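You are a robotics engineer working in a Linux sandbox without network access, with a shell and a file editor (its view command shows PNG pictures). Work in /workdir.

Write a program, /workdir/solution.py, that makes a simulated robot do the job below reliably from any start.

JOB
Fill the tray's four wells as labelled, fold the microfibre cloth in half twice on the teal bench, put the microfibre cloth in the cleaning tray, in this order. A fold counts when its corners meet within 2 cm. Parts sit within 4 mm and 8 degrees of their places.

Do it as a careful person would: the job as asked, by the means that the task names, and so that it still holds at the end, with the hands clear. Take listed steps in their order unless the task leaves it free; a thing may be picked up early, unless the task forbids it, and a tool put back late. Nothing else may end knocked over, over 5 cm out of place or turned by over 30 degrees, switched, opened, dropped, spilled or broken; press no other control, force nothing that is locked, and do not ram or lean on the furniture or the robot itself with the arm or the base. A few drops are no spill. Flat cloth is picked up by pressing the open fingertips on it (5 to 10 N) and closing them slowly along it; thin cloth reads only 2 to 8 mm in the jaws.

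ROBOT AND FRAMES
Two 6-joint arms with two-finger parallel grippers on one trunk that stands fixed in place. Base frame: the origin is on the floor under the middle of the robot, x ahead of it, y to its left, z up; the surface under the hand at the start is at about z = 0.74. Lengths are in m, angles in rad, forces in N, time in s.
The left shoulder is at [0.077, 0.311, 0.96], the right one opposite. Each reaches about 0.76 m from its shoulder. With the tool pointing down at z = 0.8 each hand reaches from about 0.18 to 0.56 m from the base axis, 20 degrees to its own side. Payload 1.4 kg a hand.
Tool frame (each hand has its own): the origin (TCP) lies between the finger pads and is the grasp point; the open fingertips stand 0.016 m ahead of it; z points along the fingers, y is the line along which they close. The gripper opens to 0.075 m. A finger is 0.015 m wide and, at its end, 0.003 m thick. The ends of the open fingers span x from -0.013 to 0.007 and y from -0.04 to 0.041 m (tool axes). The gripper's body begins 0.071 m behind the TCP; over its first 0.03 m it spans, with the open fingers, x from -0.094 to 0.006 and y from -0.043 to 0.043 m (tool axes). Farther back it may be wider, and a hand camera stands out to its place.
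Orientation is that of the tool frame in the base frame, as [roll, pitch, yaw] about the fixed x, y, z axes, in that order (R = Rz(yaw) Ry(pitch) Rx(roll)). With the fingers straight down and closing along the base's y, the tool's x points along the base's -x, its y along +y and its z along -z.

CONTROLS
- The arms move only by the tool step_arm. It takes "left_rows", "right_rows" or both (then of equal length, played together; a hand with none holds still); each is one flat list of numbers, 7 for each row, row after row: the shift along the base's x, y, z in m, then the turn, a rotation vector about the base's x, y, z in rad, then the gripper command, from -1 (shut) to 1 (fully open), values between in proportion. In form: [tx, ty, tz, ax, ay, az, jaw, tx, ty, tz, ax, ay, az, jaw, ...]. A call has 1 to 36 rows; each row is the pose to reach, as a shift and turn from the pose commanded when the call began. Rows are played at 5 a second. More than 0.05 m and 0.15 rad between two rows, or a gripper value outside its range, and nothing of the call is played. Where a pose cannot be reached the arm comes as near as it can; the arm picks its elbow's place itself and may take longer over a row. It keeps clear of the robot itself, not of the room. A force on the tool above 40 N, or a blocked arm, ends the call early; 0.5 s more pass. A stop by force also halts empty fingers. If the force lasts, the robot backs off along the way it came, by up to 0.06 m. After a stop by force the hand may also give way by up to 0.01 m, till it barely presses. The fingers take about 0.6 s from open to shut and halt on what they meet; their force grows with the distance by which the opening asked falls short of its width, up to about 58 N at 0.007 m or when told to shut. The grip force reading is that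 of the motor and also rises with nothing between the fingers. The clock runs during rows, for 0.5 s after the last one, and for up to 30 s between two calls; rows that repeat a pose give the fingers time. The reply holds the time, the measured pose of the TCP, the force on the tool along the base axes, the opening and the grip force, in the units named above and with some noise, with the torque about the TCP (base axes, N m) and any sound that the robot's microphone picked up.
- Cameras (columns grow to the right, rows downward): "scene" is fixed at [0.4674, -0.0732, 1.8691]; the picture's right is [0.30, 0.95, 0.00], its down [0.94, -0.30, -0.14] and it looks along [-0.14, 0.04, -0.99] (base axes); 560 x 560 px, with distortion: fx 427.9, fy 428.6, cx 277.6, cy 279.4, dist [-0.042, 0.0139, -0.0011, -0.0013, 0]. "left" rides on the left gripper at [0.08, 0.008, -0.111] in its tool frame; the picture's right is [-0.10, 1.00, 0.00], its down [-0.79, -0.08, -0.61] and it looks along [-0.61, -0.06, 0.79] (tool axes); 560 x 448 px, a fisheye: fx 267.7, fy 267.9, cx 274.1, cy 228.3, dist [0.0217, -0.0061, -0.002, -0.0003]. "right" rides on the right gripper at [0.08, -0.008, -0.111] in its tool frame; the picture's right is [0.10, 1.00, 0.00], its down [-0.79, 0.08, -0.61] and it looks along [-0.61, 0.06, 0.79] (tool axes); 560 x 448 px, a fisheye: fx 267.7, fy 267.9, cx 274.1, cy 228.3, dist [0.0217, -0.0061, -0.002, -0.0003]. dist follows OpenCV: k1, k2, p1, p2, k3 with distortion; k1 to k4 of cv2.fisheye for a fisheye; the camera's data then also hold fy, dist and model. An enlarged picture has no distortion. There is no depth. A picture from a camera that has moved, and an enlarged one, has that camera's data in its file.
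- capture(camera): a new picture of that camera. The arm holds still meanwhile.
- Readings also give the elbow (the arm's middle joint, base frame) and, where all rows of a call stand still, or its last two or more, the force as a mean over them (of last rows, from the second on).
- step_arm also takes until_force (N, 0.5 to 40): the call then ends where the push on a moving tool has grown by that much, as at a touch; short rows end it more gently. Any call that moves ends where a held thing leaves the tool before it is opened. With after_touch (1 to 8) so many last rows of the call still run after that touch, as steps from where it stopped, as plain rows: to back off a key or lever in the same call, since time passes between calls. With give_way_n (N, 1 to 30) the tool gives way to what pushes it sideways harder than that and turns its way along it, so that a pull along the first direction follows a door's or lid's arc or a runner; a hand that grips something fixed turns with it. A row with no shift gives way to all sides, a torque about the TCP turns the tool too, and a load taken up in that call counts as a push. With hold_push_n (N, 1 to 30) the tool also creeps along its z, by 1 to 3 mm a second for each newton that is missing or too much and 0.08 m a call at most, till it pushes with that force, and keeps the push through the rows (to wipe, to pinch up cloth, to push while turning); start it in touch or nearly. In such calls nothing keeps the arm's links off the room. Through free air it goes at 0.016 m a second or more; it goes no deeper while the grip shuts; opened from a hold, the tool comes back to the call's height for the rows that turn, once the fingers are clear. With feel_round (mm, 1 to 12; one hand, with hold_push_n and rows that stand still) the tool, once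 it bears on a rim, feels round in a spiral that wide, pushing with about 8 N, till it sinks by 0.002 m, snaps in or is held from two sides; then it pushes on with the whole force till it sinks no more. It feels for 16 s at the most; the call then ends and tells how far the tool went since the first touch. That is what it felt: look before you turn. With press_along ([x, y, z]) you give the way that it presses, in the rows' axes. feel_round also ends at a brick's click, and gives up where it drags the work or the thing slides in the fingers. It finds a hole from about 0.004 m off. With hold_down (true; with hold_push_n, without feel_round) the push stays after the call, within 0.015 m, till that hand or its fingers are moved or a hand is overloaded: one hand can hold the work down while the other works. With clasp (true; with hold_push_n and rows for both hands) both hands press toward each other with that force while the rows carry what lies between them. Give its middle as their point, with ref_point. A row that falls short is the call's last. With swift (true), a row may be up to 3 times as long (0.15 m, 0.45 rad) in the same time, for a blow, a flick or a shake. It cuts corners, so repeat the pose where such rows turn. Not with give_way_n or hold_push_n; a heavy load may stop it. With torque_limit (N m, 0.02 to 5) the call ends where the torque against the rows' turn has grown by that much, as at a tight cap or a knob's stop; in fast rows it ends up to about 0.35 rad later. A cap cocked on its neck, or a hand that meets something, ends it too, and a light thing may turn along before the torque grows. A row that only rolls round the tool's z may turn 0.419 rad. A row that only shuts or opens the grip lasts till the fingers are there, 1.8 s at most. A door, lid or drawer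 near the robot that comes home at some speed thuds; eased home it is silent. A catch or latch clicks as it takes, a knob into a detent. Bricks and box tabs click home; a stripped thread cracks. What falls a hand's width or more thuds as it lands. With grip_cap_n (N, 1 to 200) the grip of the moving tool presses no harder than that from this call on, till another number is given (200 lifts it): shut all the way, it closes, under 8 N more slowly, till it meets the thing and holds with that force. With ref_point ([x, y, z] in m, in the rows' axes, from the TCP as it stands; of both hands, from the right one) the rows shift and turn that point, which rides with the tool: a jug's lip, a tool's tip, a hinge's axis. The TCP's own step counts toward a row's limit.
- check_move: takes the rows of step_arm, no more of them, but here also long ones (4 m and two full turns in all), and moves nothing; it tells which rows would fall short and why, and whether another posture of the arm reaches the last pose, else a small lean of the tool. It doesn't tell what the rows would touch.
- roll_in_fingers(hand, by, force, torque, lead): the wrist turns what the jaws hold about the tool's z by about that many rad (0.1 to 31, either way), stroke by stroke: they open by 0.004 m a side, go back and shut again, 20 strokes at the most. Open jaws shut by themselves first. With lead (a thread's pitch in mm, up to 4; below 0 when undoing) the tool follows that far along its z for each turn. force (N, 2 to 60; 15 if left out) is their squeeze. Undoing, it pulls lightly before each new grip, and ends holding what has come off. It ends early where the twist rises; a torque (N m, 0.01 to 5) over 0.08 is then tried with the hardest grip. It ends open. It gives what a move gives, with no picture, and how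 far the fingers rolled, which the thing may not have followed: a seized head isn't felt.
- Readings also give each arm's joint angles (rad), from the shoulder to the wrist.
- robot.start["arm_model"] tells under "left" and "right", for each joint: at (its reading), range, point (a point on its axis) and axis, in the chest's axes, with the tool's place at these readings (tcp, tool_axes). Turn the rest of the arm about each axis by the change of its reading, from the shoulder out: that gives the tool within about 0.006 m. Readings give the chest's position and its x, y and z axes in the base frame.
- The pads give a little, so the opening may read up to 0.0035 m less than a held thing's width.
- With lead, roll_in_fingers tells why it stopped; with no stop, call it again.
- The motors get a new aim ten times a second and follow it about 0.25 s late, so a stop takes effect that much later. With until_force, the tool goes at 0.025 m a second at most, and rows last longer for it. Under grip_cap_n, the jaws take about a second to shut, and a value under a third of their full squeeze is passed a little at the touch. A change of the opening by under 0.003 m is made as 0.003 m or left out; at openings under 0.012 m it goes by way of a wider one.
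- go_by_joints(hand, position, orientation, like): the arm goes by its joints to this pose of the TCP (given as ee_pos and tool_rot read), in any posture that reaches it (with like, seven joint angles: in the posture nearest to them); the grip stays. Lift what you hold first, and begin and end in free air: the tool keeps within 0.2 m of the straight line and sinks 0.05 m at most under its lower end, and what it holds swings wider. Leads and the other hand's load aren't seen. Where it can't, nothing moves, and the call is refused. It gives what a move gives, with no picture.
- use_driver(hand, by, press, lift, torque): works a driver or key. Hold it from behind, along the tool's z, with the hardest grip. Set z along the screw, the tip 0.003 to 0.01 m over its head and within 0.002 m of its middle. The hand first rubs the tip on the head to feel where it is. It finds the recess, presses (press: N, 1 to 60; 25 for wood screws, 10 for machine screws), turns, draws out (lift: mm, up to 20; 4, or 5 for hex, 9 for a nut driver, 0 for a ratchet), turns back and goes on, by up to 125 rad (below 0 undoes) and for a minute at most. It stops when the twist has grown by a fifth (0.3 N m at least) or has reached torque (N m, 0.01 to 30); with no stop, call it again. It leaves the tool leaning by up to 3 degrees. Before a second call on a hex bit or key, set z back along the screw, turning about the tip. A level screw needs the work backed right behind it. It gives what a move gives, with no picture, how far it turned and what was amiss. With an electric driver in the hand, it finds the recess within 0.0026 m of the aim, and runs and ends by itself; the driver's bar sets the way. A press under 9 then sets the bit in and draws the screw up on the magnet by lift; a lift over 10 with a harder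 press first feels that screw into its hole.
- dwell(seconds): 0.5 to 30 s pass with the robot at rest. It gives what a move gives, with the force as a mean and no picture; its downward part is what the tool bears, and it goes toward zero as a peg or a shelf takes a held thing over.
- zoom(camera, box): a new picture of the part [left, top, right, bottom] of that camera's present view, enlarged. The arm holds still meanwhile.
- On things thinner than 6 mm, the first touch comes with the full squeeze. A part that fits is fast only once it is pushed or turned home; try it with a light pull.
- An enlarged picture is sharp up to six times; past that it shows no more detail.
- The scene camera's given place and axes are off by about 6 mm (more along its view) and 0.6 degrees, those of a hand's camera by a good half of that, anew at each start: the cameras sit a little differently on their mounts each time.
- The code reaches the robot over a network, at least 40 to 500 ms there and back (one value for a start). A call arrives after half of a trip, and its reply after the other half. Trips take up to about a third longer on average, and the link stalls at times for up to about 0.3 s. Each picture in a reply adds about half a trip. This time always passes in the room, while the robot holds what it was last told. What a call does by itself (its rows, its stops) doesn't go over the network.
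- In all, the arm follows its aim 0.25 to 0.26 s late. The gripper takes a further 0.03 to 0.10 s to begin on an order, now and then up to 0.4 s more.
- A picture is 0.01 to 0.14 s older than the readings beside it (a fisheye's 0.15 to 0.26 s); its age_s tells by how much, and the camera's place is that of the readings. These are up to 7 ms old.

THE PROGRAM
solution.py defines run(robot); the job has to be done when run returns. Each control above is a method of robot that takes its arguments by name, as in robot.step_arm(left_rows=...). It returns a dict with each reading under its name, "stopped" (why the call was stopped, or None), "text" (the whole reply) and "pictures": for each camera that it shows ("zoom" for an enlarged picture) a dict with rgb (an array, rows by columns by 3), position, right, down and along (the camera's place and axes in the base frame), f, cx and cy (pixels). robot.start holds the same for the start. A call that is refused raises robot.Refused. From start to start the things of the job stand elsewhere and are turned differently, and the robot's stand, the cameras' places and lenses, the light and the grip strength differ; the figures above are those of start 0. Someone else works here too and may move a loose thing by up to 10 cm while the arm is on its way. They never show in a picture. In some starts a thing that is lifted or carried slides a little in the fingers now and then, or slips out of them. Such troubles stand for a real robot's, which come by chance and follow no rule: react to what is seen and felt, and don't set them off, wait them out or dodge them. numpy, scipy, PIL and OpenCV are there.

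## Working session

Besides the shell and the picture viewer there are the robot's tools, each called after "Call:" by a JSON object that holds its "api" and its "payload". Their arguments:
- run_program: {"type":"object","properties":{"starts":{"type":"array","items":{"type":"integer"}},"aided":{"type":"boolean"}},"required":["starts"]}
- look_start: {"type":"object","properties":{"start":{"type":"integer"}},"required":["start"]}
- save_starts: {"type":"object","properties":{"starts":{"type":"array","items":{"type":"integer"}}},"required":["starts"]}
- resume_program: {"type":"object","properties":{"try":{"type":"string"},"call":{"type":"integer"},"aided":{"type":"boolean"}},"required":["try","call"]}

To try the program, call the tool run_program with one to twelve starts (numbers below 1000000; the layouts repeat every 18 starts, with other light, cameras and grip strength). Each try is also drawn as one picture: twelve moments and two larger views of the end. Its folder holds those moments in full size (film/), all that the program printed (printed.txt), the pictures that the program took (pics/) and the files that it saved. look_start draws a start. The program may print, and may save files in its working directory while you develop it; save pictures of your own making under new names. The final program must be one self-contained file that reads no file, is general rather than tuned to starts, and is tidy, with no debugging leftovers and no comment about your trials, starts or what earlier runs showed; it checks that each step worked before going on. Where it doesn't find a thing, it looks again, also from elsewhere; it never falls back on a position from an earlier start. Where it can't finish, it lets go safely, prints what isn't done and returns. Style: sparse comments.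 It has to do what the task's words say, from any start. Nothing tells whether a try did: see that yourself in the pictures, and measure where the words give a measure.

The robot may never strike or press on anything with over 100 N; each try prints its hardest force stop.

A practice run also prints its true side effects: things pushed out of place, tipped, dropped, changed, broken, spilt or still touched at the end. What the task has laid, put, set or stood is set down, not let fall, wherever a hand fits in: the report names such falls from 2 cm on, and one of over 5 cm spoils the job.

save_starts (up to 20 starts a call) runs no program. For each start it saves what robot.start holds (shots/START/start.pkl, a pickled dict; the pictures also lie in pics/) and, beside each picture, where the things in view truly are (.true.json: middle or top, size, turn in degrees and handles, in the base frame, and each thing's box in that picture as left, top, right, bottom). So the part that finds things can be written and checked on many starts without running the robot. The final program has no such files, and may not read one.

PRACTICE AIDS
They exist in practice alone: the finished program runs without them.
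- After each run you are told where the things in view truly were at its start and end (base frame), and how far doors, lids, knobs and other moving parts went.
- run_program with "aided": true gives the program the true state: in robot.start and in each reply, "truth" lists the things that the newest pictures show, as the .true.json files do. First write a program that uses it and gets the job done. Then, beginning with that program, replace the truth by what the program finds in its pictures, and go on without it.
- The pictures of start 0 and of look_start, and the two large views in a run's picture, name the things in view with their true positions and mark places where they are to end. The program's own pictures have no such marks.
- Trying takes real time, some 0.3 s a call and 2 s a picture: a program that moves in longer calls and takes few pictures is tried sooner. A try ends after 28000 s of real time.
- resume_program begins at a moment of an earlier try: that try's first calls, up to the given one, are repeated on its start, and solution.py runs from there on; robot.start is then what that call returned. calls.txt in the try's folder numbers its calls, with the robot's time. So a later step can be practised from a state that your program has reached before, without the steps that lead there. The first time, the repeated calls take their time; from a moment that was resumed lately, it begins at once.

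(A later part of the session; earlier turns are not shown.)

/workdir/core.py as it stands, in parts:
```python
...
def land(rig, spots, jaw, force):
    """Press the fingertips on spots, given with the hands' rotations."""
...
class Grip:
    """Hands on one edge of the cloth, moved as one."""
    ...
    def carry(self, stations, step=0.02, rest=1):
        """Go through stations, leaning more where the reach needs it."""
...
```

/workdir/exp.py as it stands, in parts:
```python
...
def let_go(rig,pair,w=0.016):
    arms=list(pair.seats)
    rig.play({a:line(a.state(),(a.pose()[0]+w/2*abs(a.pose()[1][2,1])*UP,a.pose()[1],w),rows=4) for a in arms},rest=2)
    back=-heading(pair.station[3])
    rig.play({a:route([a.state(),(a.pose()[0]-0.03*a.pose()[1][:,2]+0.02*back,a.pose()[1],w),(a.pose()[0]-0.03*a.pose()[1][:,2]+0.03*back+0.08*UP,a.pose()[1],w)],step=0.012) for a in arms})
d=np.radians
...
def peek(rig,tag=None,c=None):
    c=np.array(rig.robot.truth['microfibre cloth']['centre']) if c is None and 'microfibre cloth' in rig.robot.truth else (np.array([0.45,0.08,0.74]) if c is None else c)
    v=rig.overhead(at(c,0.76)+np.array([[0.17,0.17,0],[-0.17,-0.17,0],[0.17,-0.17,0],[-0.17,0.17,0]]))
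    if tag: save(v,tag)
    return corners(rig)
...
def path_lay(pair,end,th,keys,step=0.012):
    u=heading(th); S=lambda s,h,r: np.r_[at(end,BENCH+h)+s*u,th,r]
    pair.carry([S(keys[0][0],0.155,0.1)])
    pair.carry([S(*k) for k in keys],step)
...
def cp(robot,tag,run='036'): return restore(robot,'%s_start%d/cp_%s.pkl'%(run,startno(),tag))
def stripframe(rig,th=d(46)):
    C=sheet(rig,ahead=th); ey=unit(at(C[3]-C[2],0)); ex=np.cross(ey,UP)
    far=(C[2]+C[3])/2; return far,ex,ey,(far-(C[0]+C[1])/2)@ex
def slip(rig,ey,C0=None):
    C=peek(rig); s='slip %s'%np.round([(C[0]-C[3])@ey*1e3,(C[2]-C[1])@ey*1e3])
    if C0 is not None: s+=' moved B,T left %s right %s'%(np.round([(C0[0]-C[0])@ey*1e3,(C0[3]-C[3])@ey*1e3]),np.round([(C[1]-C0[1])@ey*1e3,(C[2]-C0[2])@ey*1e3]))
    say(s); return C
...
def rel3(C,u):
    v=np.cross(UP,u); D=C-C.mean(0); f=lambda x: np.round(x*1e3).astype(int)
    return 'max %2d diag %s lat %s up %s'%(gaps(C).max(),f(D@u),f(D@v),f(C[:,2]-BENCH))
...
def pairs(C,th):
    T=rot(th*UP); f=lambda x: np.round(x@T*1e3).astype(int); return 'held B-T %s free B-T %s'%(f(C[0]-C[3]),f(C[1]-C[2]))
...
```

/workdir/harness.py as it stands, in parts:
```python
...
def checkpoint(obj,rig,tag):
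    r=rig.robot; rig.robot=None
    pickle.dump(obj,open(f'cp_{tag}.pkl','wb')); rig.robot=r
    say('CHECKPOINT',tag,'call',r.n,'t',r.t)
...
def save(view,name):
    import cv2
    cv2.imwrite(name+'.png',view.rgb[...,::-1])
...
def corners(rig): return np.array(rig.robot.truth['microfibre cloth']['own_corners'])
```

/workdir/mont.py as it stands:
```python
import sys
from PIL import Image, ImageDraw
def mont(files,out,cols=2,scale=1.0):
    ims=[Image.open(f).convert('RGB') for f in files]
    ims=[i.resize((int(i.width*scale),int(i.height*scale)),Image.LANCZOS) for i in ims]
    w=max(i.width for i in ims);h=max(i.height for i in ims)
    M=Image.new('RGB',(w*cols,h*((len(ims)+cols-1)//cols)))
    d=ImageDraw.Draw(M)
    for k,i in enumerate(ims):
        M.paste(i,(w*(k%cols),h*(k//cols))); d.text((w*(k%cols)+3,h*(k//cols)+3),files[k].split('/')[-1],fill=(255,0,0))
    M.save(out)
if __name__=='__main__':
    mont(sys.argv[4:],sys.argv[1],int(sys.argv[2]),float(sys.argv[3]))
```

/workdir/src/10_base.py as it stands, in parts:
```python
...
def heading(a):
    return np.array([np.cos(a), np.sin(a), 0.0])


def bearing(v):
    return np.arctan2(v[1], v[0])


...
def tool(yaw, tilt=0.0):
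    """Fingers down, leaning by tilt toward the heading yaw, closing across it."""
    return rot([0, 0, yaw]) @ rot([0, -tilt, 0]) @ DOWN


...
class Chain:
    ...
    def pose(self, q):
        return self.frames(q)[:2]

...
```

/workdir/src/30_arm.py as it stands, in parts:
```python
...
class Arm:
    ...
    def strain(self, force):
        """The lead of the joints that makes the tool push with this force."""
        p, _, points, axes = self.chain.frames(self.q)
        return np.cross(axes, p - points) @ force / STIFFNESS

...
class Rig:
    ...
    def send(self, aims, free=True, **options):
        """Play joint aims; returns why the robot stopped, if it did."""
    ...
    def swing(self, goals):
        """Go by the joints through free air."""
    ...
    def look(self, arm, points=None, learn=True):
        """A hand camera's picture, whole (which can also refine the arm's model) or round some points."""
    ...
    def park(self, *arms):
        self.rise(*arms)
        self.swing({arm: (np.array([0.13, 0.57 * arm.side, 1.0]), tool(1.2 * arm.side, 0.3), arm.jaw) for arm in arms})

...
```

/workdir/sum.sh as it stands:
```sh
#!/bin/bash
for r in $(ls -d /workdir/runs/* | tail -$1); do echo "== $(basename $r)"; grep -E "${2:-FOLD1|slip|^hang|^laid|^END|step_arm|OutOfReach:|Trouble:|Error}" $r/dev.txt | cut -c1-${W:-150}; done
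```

```bash
cd /workdir && cat >> exp2.py <<'EOF'
def firm(rig,forces=(22,9),rows=1,insets=(0.014,0.022),tilts=(8,44),w=0.074,th=d(46)):
    L,Rr=rig.arms; far,ex,ey,width=stripframe(rig,th); ah=bearing(ex)-np.pi/2; say('PARAM',forces,rows,insets,w,'strip',pairs(corners(rig),ah))
    spots=[at(far-insets[0]*ex,BENCH+2*LAYER),at(far-(width-insets[1])*ex,BENCH+2*LAYER)]
    G={a:(p,tool(ah-a.side*np.pi/2,d(t))) for a,p,t in zip(rig.arms,spots,tilts)}
    rig.swing({a:(at(g[0],0.86)+0.03*a.side*ex,g[1],w) for a,g in G.items()})
    aims=land(rig,G,w,8); aims={a:aims[a]+a.strain(-(f-8)*UP) for a,f in zip(rig.arms,forces)}
    rig.send({a:[(q,w)]*3 for a,q in aims.items()},free=False); C0=peek(rig)
    off=lambda: [np.round((a.pose()[0]+toe(a.pose()[1])-G[a][0])@ey*1e3,1) for a in G]
    o0=off(); Z=lambda t: save(rig.look(L,at(far,0.745)+np.array([0.05*ey,-0.05*ey]),learn=False),'z'+t); Z('0')
    for _ in range(3):
        if not rig.send({a:[(q,j) for j in np.linspace(a.opening,0,rows+1)[1:]]+[(q,0)]*3 for a,q in aims.items()},free=False): break
    say('off',*o0,'->',*off(),'open',*[np.round(a.opening*1e3,1) for a in G]); slip(rig,ey,C0); Z('1')
    pair=Grip(rig,list(G),ah); checkpoint(pair,rig,'g2'); return pair
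def finish2(pair):
    rig=pair.rig
    m=pair.station; pair.carry([np.r_[m[:3]+0.15*UP,m[3],0]],0.015)
    path_lay(pair,np.array([0.365,0.09,0]),0,[(0.195,0.135,0.1),(0.15,0.112,0.28),(0,0.012,0.8)])
    let_go(rig,pair,0.036); rig.park(*rig.arms); C=peek(rig,'e'); say('END',rel3(C,heading(d(45)))); checkpoint(rig,rig,'f2')
EOF
cat > solution.py <<'EOF'
import sys; sys.path.insert(0,'/workdir')
from exp2 import *
@guarded
def run(robot):
    finish2(firm(cp(robot,'f1')))
EOF
```

```text
(no output)
```

Call:
{"api": "resume_program", "payload": {"try": "036_start136", "call": 57, "aided": true}}

```text
start 136: the program ran to its end; ended at 161 s after 21 calls; force stops 0; side effects: none; picture: runs/076_start136/film.png
truly, at the start (base frame, m): air blower middle [0.205, 0.399, 0.792], turned -126.0 degrees; screen cleaner middle [0.426, 0.351, 0.794], turned -79.0 degrees; dust brush middle [0.328, 0.337, 0.781], turned 8.0 degrees; swab tube middle [0.248, 0.232, 0.779], turned -112.0 degrees; microfibre cloth middle [0.441, 0.057, 0.742], its own corners [[0.249, 0.17, 0.741], [0.324, -0.133, 0.741], [0.633, -0.053, 0.741], [0.557, 0.242, 0.741]], 99% lying open; teal bench top [0.498, -0.275, 0.74], turned -90.0 degrees; tray top [0.313, -0.265, 0.744], turned -90.0 degrees; cleaning tray middle [0.35, -0.265, 0.754], turned -90.0 degrees
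truly, at the end (base frame, m): air blower middle [0.205, 0.399, 0.792], turned -126.0 degrees; screen cleaner middle [0.426, 0.351, 0.794], turned -79.0 degrees; dust brush middle [0.328, 0.337, 0.781], turned 8.0 degrees; swab tube middle [0.248, 0.232, 0.779], turned -112.0 degrees; microfibre cloth middle [0.422, 0.087, 0.747], its own corners [[0.498, 0.155, 0.743], [0.487, 0.145, 0.745], [0.496, 0.162, 0.743], [0.493, 0.15, 0.741]], 26% lying open; teal bench top [0.498, -0.275, 0.74], turned -90.0 degrees; tray top [0.313, -0.265, 0.744], turned -90.0 degrees; bridge bar middle [0.214, -0.665, 0.745], turned -90.0 degrees; white phone middle [0.283, -0.54, 0.745], turned -90.0 degrees; thumb nut middle [0.27, -0.665, 0.747], turned 0.0 degrees; thumb nut middle [0.328, -0.665, 0.747], turned 0.0 degrees; pressure plate middle [0.283, -0.79, 0.748], turned -90.0 degrees; green pad middle [0.423, -0.5, 0.744], turned 0.0 degrees
```

Call:
{"api": "resume_program", "payload": {"try": "036_start137", "call": 56, "aided": true}}

```text
start 137: the program ran to its end; ended at 165 s after 22 calls; force stops 0; side effects: none; picture: runs/077_start137/film.png
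truly, at the start (base frame, m): air blower middle [0.444, 0.444, 0.792], turned -100.0 degrees; screen cleaner middle [0.265, 0.491, 0.794], turned -112.0 degrees; dust brush middle [0.248, 0.429, 0.781], turned -83.0 degrees; swab tube middle [0.235, 0.329, 0.779], turned -120.0 degrees; microfibre cloth middle [0.398, 0.103, 0.742], its own corners [[0.239, 0.259, 0.741], [0.239, -0.054, 0.741], [0.558, -0.049, 0.741], [0.554, 0.256, 0.741]], 96% lying open; teal bench top [0.498, -0.225, 0.74], turned -90.0 degrees; tray top [0.313, -0.215, 0.744], turned -90.0 degrees; cleaning tray middle [0.35, -0.215, 0.754], turned -90.0 degrees
truly, at the end (base frame, m): air blower middle [0.444, 0.444, 0.792], turned -100.0 degrees; screen cleaner middle [0.265, 0.491, 0.794], turned -112.0 degrees; dust brush middle [0.248, 0.429, 0.781], turned -83.0 degrees; swab tube middle [0.235, 0.329, 0.779], turned -120.0 degrees; microfibre cloth middle [0.414, 0.087, 0.745], its own corners [[0.494, 0.157, 0.743], [0.497, 0.155, 0.745], [0.496, 0.152, 0.746], [0.491, 0.152, 0.741]], 25% lying open; teal bench top [0.498, -0.225, 0.74], turned -90.0 degrees; tray top [0.313, -0.215, 0.744], turned -90.0 degrees; bridge bar middle [0.214, -0.615, 0.745], turned -90.0 degrees; thumb nut middle [0.27, -0.615, 0.747], turned 0.0 degrees; white phone middle [0.283, -0.49, 0.745], turned -90.0 degrees; thumb nut middle [0.328, -0.615, 0.747], turned 0.0 degrees; pressure plate middle [0.283, -0.74, 0.748], turned -90.0 degrees; green pad middle [0.423, -0.45, 0.744], turned 0.0 degrees; red pad middle [0.423, -0.78, 0.744], turned 0.0 degrees
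```

Call:
{"api": "resume_program", "payload": {"try": "036_start166", "call": 57, "aided": true}}

```text
start 166: the program ran to its end; ended at 114 s after 2 calls; force stops 0; side effects: none; picture: runs/078_start166/film.png
truly, at the start (base frame, m): air blower middle [0.396, 0.413, 0.792], turned -144.0 degrees; screen cleaner middle [0.246, 0.412, 0.794], turned 70.0 degrees; dust brush middle [0.322, 0.306, 0.781], turned 153.0 degrees; swab tube middle [0.263, 0.275, 0.779], turned -58.0 degrees; microfibre cloth middle [0.447, 0.114, 0.742], its own corners [[0.288, 0.27, 0.741], [0.288, -0.043, 0.741], [0.607, -0.039, 0.741], [0.604, 0.266, 0.741]], 98% lying open; teal bench top [0.498, -0.225, 0.74], turned -90.0 degrees; tray top [0.313, -0.215, 0.744], turned -90.0 degrees; cleaning tray middle [0.35, -0.215, 0.754], turned -90.0 degrees
truly, at the end (base frame, m): air blower middle [0.396, 0.413, 0.792], turned -144.0 degrees; screen cleaner middle [0.246, 0.412, 0.794], turned 70.0 degrees; dust brush middle [0.322, 0.306, 0.781], turned 153.0 degrees; swab tube middle [0.263, 0.275, 0.779], turned -58.0 degrees; microfibre cloth middle [0.47, 0.087, 0.743], its own corners [[0.406, 0.249, 0.741], [0.63, 0.025, 0.741], [0.633, 0.022, 0.743], [0.41, 0.247, 0.743]], 48% lying open; teal bench top [0.498, -0.225, 0.74], turned -90.0 degrees; tray top [0.313, -0.215, 0.744], turned -90.0 degrees; bridge bar middle [0.214, -0.615, 0.745], turned -90.0 degrees; thumb nut middle [0.27, -0.615, 0.747], turned 0.0 degrees; white phone middle [0.283, -0.49, 0.745], turned -90.0 degrees; thumb nut middle [0.328, -0.615, 0.747], turned 0.0 degrees; pressure plate middle [0.283, -0.74, 0.748], turned -90.0 degrees; green pad middle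 [0.423, -0.45, 0.744], turned 0.0 degrees; red pad middle [0.423, -0.78, 0.744], turned 0.0 degrees
```

```bash
cd /workdir && W=150 ./sum.sh 3 "."; rm -f tmp/m.png; python mont.py tmp/m.png 6 0.45 runs/07[678]*/{z0,z1}.png runs/07[678]*/e.png
```

```text
== 076_start136
PARAM (22, 9) 1 (0.014, 0.022) 0.074 strip held B-T [ 1 -1 -2] free B-T [ 1 -4 -1]
off 3.8 1.0 -> 5.8 1.4 open 3.9 3.1
slip [-1. 14.] moved B,T left [30. 29.] right [27. 39.]
CHECKPOINT g2 call 13 t 132.2
END max 19 diag [  5 -10   8  -2] lat [-2 -1  5 -2] up [3 5 3 1]
CHECKPOINT f2 call 21 t 160.8
== 077_start137
PARAM (22, 9) 1 (0.014, 0.022) 0.074 strip held B-T [-6 -3 -2] free B-T [-4 -1 -2]
off 5.8 0.9 -> 1.8 -1.0 open 3.4 3.8
slip [ 8. -1.] moved B,T left [43. 46.] right [29. 30.]
CHECKPOINT g2 call 14 t 134.3
END max  8 diag [ 2  2  0 -4] lat [ 2 -1 -2  1] up [3 5 6 1]
CHECKPOINT f2 call 22 t 164.3
== 078_start166
PARAM (22, 9) 1 (0.014, 0.022) 0.074 strip held B-T [-4 -1 -2] free B-T [-4  0 -2]
Traceback (most recent call last):
  File "/workdir/exp.py", line 100, in run
    try: f(robot)
         ~^^^^^^^
  File "solution.py", line 5, in run
    finish2(firm(cp(robot,'f1')))
            ~~~~^^^^^^^^^^^^^^^^
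  File "/workdir/exp2.py", line 102, in firm
    rig.swing({a:(at(g[0],0.86)+0.03*a.side*ex,g[1],w) for a,g in G.items()})
    ~~~~~~~~~^^^^^^^^^^^^^^^^^^^^^^^^^^^^^^^^^^^^^^^^^^^^^^^^^^^^^^^^^^^^^^^^
  File "/workdir/core.py", line 582, in swing
    raise OutOfReach(f'the {arm.name} hand cannot reach {np.round(p, 2)}')
core.OutOfReach: the left hand cannot reach [0.53 0.15 0.86]
```

View /workdir/tmp/m.png

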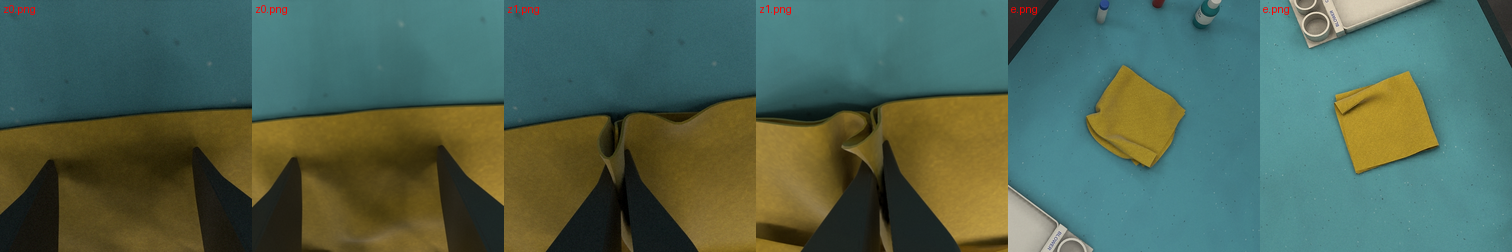

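```bash
cd /workdir && sed -i 's/(at(g\[0\],0.86)+0.03\*a.side\*ex,g\[1\],w)/(at(g[0],0.83)-0.03*(a.side<0)*ex,g[1],w)/' exp2.py && sed -i 's/finish2(firm(cp(robot,.f1.)))/finish2(firm(cp(robot,"f1"),forces=(29,9)))/' solution.py && cat solution.py
```

```text
import sys; sys.path.insert(0,'/workdir')
from exp2 import *
@guarded
def run(robot):
    finish2(firm(cp(robot,"f1"),forces=(29,9)))
```

Call:
{"api": "resume_program", "payload": {"try": "036_start136", "call": 57, "aided": true}}

```text
start 136: the program ran to its end; ended at 162 s after 22 calls; force stops 0; side effects: none; picture: runs/079_start136/film.png
truly, at the start (base frame, m): air blower middle [0.205, 0.399, 0.792], turned -126.0 degrees; screen cleaner middle [0.426, 0.351, 0.794], turned -79.0 degrees; dust brush middle [0.328, 0.337, 0.781], turned 8.0 degrees; swab tube middle [0.248, 0.232, 0.779], turned -112.0 degrees; microfibre cloth middle [0.441, 0.057, 0.742], its own corners [[0.249, 0.17, 0.741], [0.324, -0.133, 0.741], [0.633, -0.053, 0.741], [0.557, 0.242, 0.741]], 99% lying open; teal bench top [0.498, -0.275, 0.74], turned -90.0 degrees; tray top [0.313, -0.265, 0.744], turned -90.0 degrees; cleaning tray middle [0.35, -0.265, 0.754], turned -90.0 degrees
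truly, at the end (base frame, m): air blower middle [0.205, 0.399, 0.792], turned -126.0 degrees; screen cleaner middle [0.426, 0.351, 0.794], turned -79.0 degrees; dust brush middle [0.328, 0.337, 0.781], turned 8.0 degrees; swab tube middle [0.248, 0.232, 0.779], turned -112.0 degrees; microfibre cloth middle [0.42, 0.084, 0.745], its own corners [[0.499, 0.148, 0.743], [0.516, 0.138, 0.746], [0.5, 0.158, 0.742], [0.496, 0.143, 0.741]], 28% lying open; teal bench top [0.498, -0.275, 0.74], turned -90.0 degrees; tray top [0.313, -0.265, 0.744], turned -90.0 degrees; bridge bar middle [0.214, -0.665, 0.745], turned -90.0 degrees; white phone middle [0.283, -0.54, 0.745], turned -90.0 degrees; thumb nut middle [0.27, -0.665, 0.747], turned 0.0 degrees; thumb nut middle [0.328, -0.665, 0.747], turned 0.0 degrees; pressure plate middle [0.283, -0.79, 0.748], turned -90.0 degrees; green pad middle [0.423, -0.5, 0.744], turned 0.0 degrees
```

Call:
{"api": "resume_program", "payload": {"try": "036_start166", "call": 57, "aided": true}}

```text
start 166: the program ran to its end; ended at 170 s after 24 calls; force stops 0; side effects: none; picture: runs/080_start166/film.png
truly, at the start (base frame, m): air blower middle [0.396, 0.413, 0.792], turned -144.0 degrees; screen cleaner middle [0.246, 0.412, 0.794], turned 70.0 degrees; dust brush middle [0.322, 0.306, 0.781], turned 153.0 degrees; swab tube middle [0.263, 0.275, 0.779], turned -58.0 degrees; microfibre cloth middle [0.447, 0.114, 0.742], its own corners [[0.288, 0.27, 0.741], [0.288, -0.043, 0.741], [0.607, -0.039, 0.741], [0.604, 0.266, 0.741]], 98% lying open; teal bench top [0.498, -0.225, 0.74], turned -90.0 degrees; tray top [0.313, -0.215, 0.744], turned -90.0 degrees; cleaning tray middle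 [0.35, -0.215, 0.754], turned -90.0 degrees
truly, at the end (base frame, m): air blower middle [0.396, 0.413, 0.792], turned -144.0 degrees; screen cleaner middle [0.246, 0.412, 0.794], turned 70.0 degrees; dust brush middle [0.322, 0.306, 0.781], turned 153.0 degrees; swab tube middle [0.263, 0.275, 0.779], turned -58.0 degrees; microfibre cloth middle [0.434, 0.08, 0.746], its own corners [[0.502, 0.167, 0.742], [0.504, 0.15, 0.745], [0.503, 0.154, 0.746], [0.502, 0.159, 0.741]], 26% lying open; teal bench top [0.498, -0.225, 0.74], turned -90.0 degrees; tray top [0.313, -0.215, 0.744], turned -90.0 degrees; bridge bar middle [0.214, -0.615, 0.745], turned -90.0 degrees; thumb nut middle [0.27, -0.615, 0.747], turned 0.0 degrees; white phone middle [0.283, -0.49, 0.745], turned -90.0 degrees; thumb nut middle [0.328, -0.615, 0.747], turned 0.0 degrees; pressure plate middle [0.283, -0.74, 0.748], turned -90.0 degrees; green pad middle [0.423, -0.45, 0.744], turned 0.0 degrees; red pad middle [0.423, -0.78, 0.744], turned 0.0 degrees
```

Call:
{"api": "resume_program", "payload": {"try": "036_start172", "call": 54, "aided": true}}

```text
start 172: the program ran to its end; ended at 143 s after 24 calls; force stops 0; side effects: none; picture: runs/081_start172/film.png
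truly, at the start (base frame, m): air blower middle [0.205, 0.399, 0.792], turned -126.0 degrees; screen cleaner middle [0.426, 0.351, 0.794], turned -79.0 degrees; dust brush middle [0.328, 0.337, 0.781], turned 8.0 degrees; swab tube middle [0.248, 0.232, 0.779], turned -112.0 degrees; microfibre cloth middle [0.441, 0.057, 0.742], its own corners [[0.249, 0.17, 0.741], [0.324, -0.133, 0.741], [0.633, -0.053, 0.741], [0.557, 0.242, 0.741]], 99% lying open; teal bench top [0.498, -0.275, 0.74], turned -90.0 degrees; tray top [0.313, -0.265, 0.744], turned -90.0 degrees; cleaning tray middle [0.35, -0.265, 0.754], turned -90.0 degrees
truly, at the end (base frame, m): air blower middle [0.205, 0.399, 0.792], turned -126.0 degrees; screen cleaner middle [0.426, 0.351, 0.794], turned -79.0 degrees; dust brush middle [0.328, 0.337, 0.781], turned 8.0 degrees; swab tube middle [0.248, 0.232, 0.779], turned -112.0 degrees; microfibre cloth middle [0.438, 0.076, 0.746], its own corners [[0.536, 0.128, 0.741], [0.509, 0.154, 0.743], [0.508, 0.146, 0.745], [0.5, 0.155, 0.741]], 26% lying open; teal bench top [0.498, -0.275, 0.74], turned -90.0 degrees; tray top [0.313, -0.265, 0.744], turned -90.0 degrees; bridge bar middle [0.214, -0.665, 0.745], turned -90.0 degrees; white phone middle [0.283, -0.54, 0.745], turned -90.0 degrees; thumb nut middle [0.27, -0.665, 0.747], turned 0.0 degrees; thumb nut middle [0.328, -0.665, 0.747], turned 0.0 degrees; pressure plate middle [0.283, -0.79, 0.748], turned -90.0 degrees; green pad middle [0.423, -0.5, 0.744], turned 0.0 degrees
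```

Call:
{"api": "resume_program", "payload": {"try": "036_start173", "call": 56, "aided": true}}

```text
start 173: the program ran to its end; ended at 173 s after 22 calls; force stops 0; side effects: none; picture: runs/082_start173/film.png
truly, at the start (base frame, m): air blower middle [0.444, 0.444, 0.792], turned -100.0 degrees; screen cleaner middle [0.265, 0.491, 0.794], turned -112.0 degrees; dust brush middle [0.248, 0.429, 0.781], turned -83.0 degrees; swab tube middle [0.235, 0.329, 0.779], turned -120.0 degrees; microfibre cloth middle [0.398, 0.103, 0.742], its own corners [[0.239, 0.259, 0.741], [0.239, -0.054, 0.741], [0.558, -0.049, 0.741], [0.554, 0.256, 0.741]], 96% lying open; teal bench top [0.498, -0.225, 0.74], turned -90.0 degrees; tray top [0.313, -0.215, 0.744], turned -90.0 degrees; cleaning tray middle [0.35, -0.215, 0.754], turned -90.0 degrees
truly, at the end (base frame, m): air blower middle [0.444, 0.444, 0.792], turned -100.0 degrees; screen cleaner middle [0.265, 0.491, 0.794], turned -112.0 degrees; dust brush middle [0.248, 0.429, 0.781], turned -83.0 degrees; swab tube middle [0.235, 0.329, 0.779], turned -120.0 degrees; microfibre cloth middle [0.416, 0.09, 0.746], its own corners [[0.51, 0.148, 0.742], [0.494, 0.162, 0.741], [0.493, 0.162, 0.743], [0.484, 0.155, 0.741]], 26% lying open; teal bench top [0.498, -0.225, 0.74], turned -90.0 degrees; tray top [0.313, -0.215, 0.744], turned -90.0 degrees; bridge bar middle [0.214, -0.615, 0.745], turned -90.0 degrees; thumb nut middle [0.27, -0.615, 0.747], turned 0.0 degrees; white phone middle [0.283, -0.49, 0.745], turned -90.0 degrees; thumb nut middle [0.328, -0.615, 0.747], turned 0.0 degrees; pressure plate middle [0.283, -0.74, 0.748], turned -90.0 degrees; green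 pad middle [0.423, -0.45, 0.744], turned 0.0 degrees; red pad middle [0.423, -0.78, 0.744], turned 0.0 degrees
```

```bash
cd /workdir && W=150 ./sum.sh 4 "^(off|slip|END|CHECKPOINT f2)|step_arm|Error|Reach"; rm -f tmp/m.png; python mont.py tmp/m.png 4 0.5 runs/{079,080,081,082}*/z1.png runs/{079,080,081,082}*/e.png
```

```text
== 079_start136
off 3.2 2.0 -> 6.3 6.6 open 4.3 3.5
slip [-1. 18.] moved B,T left [31. 31.] right [24. 40.]
END max 26 diag [-2  3  6 -7] lat [  4 -16  10   2] up [3 6 2 1]
CHECKPOINT f2 call 22 t 161.3
== 080_start166
   [9 step_arm t=132.8] ['stops so far: 1', 'stopped in row 4 (left hand): the arm was blocked; the commanded pose is now the measured one']
   [12 step_arm t=135.6] ['stops so far: 2', 'stopped in row 6 (left hand): the arm was blocked (hand on the other arm); the commanded pose is now the
   [13 step_arm t=137.6] ['stops so far: 3', 'stopped in row 6 (left hand): the arm was blocked (hand on the other arm); the commanded pose is now the
   [14 step_arm t=139.6] ['stops so far: 4', 'stopped in row 6 (left hand): the arm was blocked (hand on the other arm); the commanded pose is now the
off 0.2 -1.5 -> -1.7 -1.9 open 4.8 3.7
slip [ 5. -1.] moved B,T left [40. 40.] right [29. 32.]
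   [17 step_arm t=144.2] ['stops so far: 4']
   [18 step_arm t=148.2] ['stops so far: 4']
   [19 step_arm t=154.5] ['stops so far: 4']
   [20 step_arm t=156.5] ['stops so far: 4']
   [21 step_arm t=160.2] ['stops so far: 4']
   [22 step_arm t=162.2] ['stops so far: 4']
   [23 step_arm t=169.3] ['stops so far: 4']
END max 17 diag [ 6 -4 -2  1] lat [ 7 -6 -3  2] up [2 5 6 1]
CHECKPOINT f2 call 24 t 169.3
== 081_start172
   [12 step_arm t=111.5] ['stops so far: 1', 'stopped in row 1 (left hand): the arm was blocked; the commanded pose is now the measured one']
   [13 step_arm t=113.3] ['stops so far: 2', 'stopped in row 6 (left hand): the arm was blocked (hand on the other arm); the commanded pose is now the
   [14 step_arm t=115.0] ['stops so far: 3', 'stopped in row 6 (left hand): the arm was blocked (hand on the other arm); the commanded pose is now the
off 6.9 1.5 -> -1.4 2.9 open 4.1 3.1
slip [19.  1.] moved B,T left [25. 42.] right [30. 33.]
   [17 step_arm t=118.8] ['stops so far: 3']
   [18 step_arm t=122.5] ['stops so far: 3']
   [19 step_arm t=128.6] ['stops so far: 3']
   [20 step_arm t=130.3] ['stops so far: 3']
   [21 step_arm t=133.9] ['stops so far: 3']
   [22 step_arm t=135.7] ['stops so far: 3']
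   [23 step_arm t=142.8] ['stops so far: 3']
END max 45 diag [ 4  3 -4 -3] lat [-29   9   4  16] up [1 3 5 1]
CHECKPOINT f2 call 24 t 142.8
== 082_start173
off 8.1 2.3 -> 4.1 2.9 open 3.5 2.7
slip [10. -1.] moved B,T left [28. 33.] right [32. 34.]
END max 27 diag [ 4  3  2 -9] lat [-17   5   5   7] up [2 1 3 1]
CHECKPOINT f2 call 22 t 172.1
```

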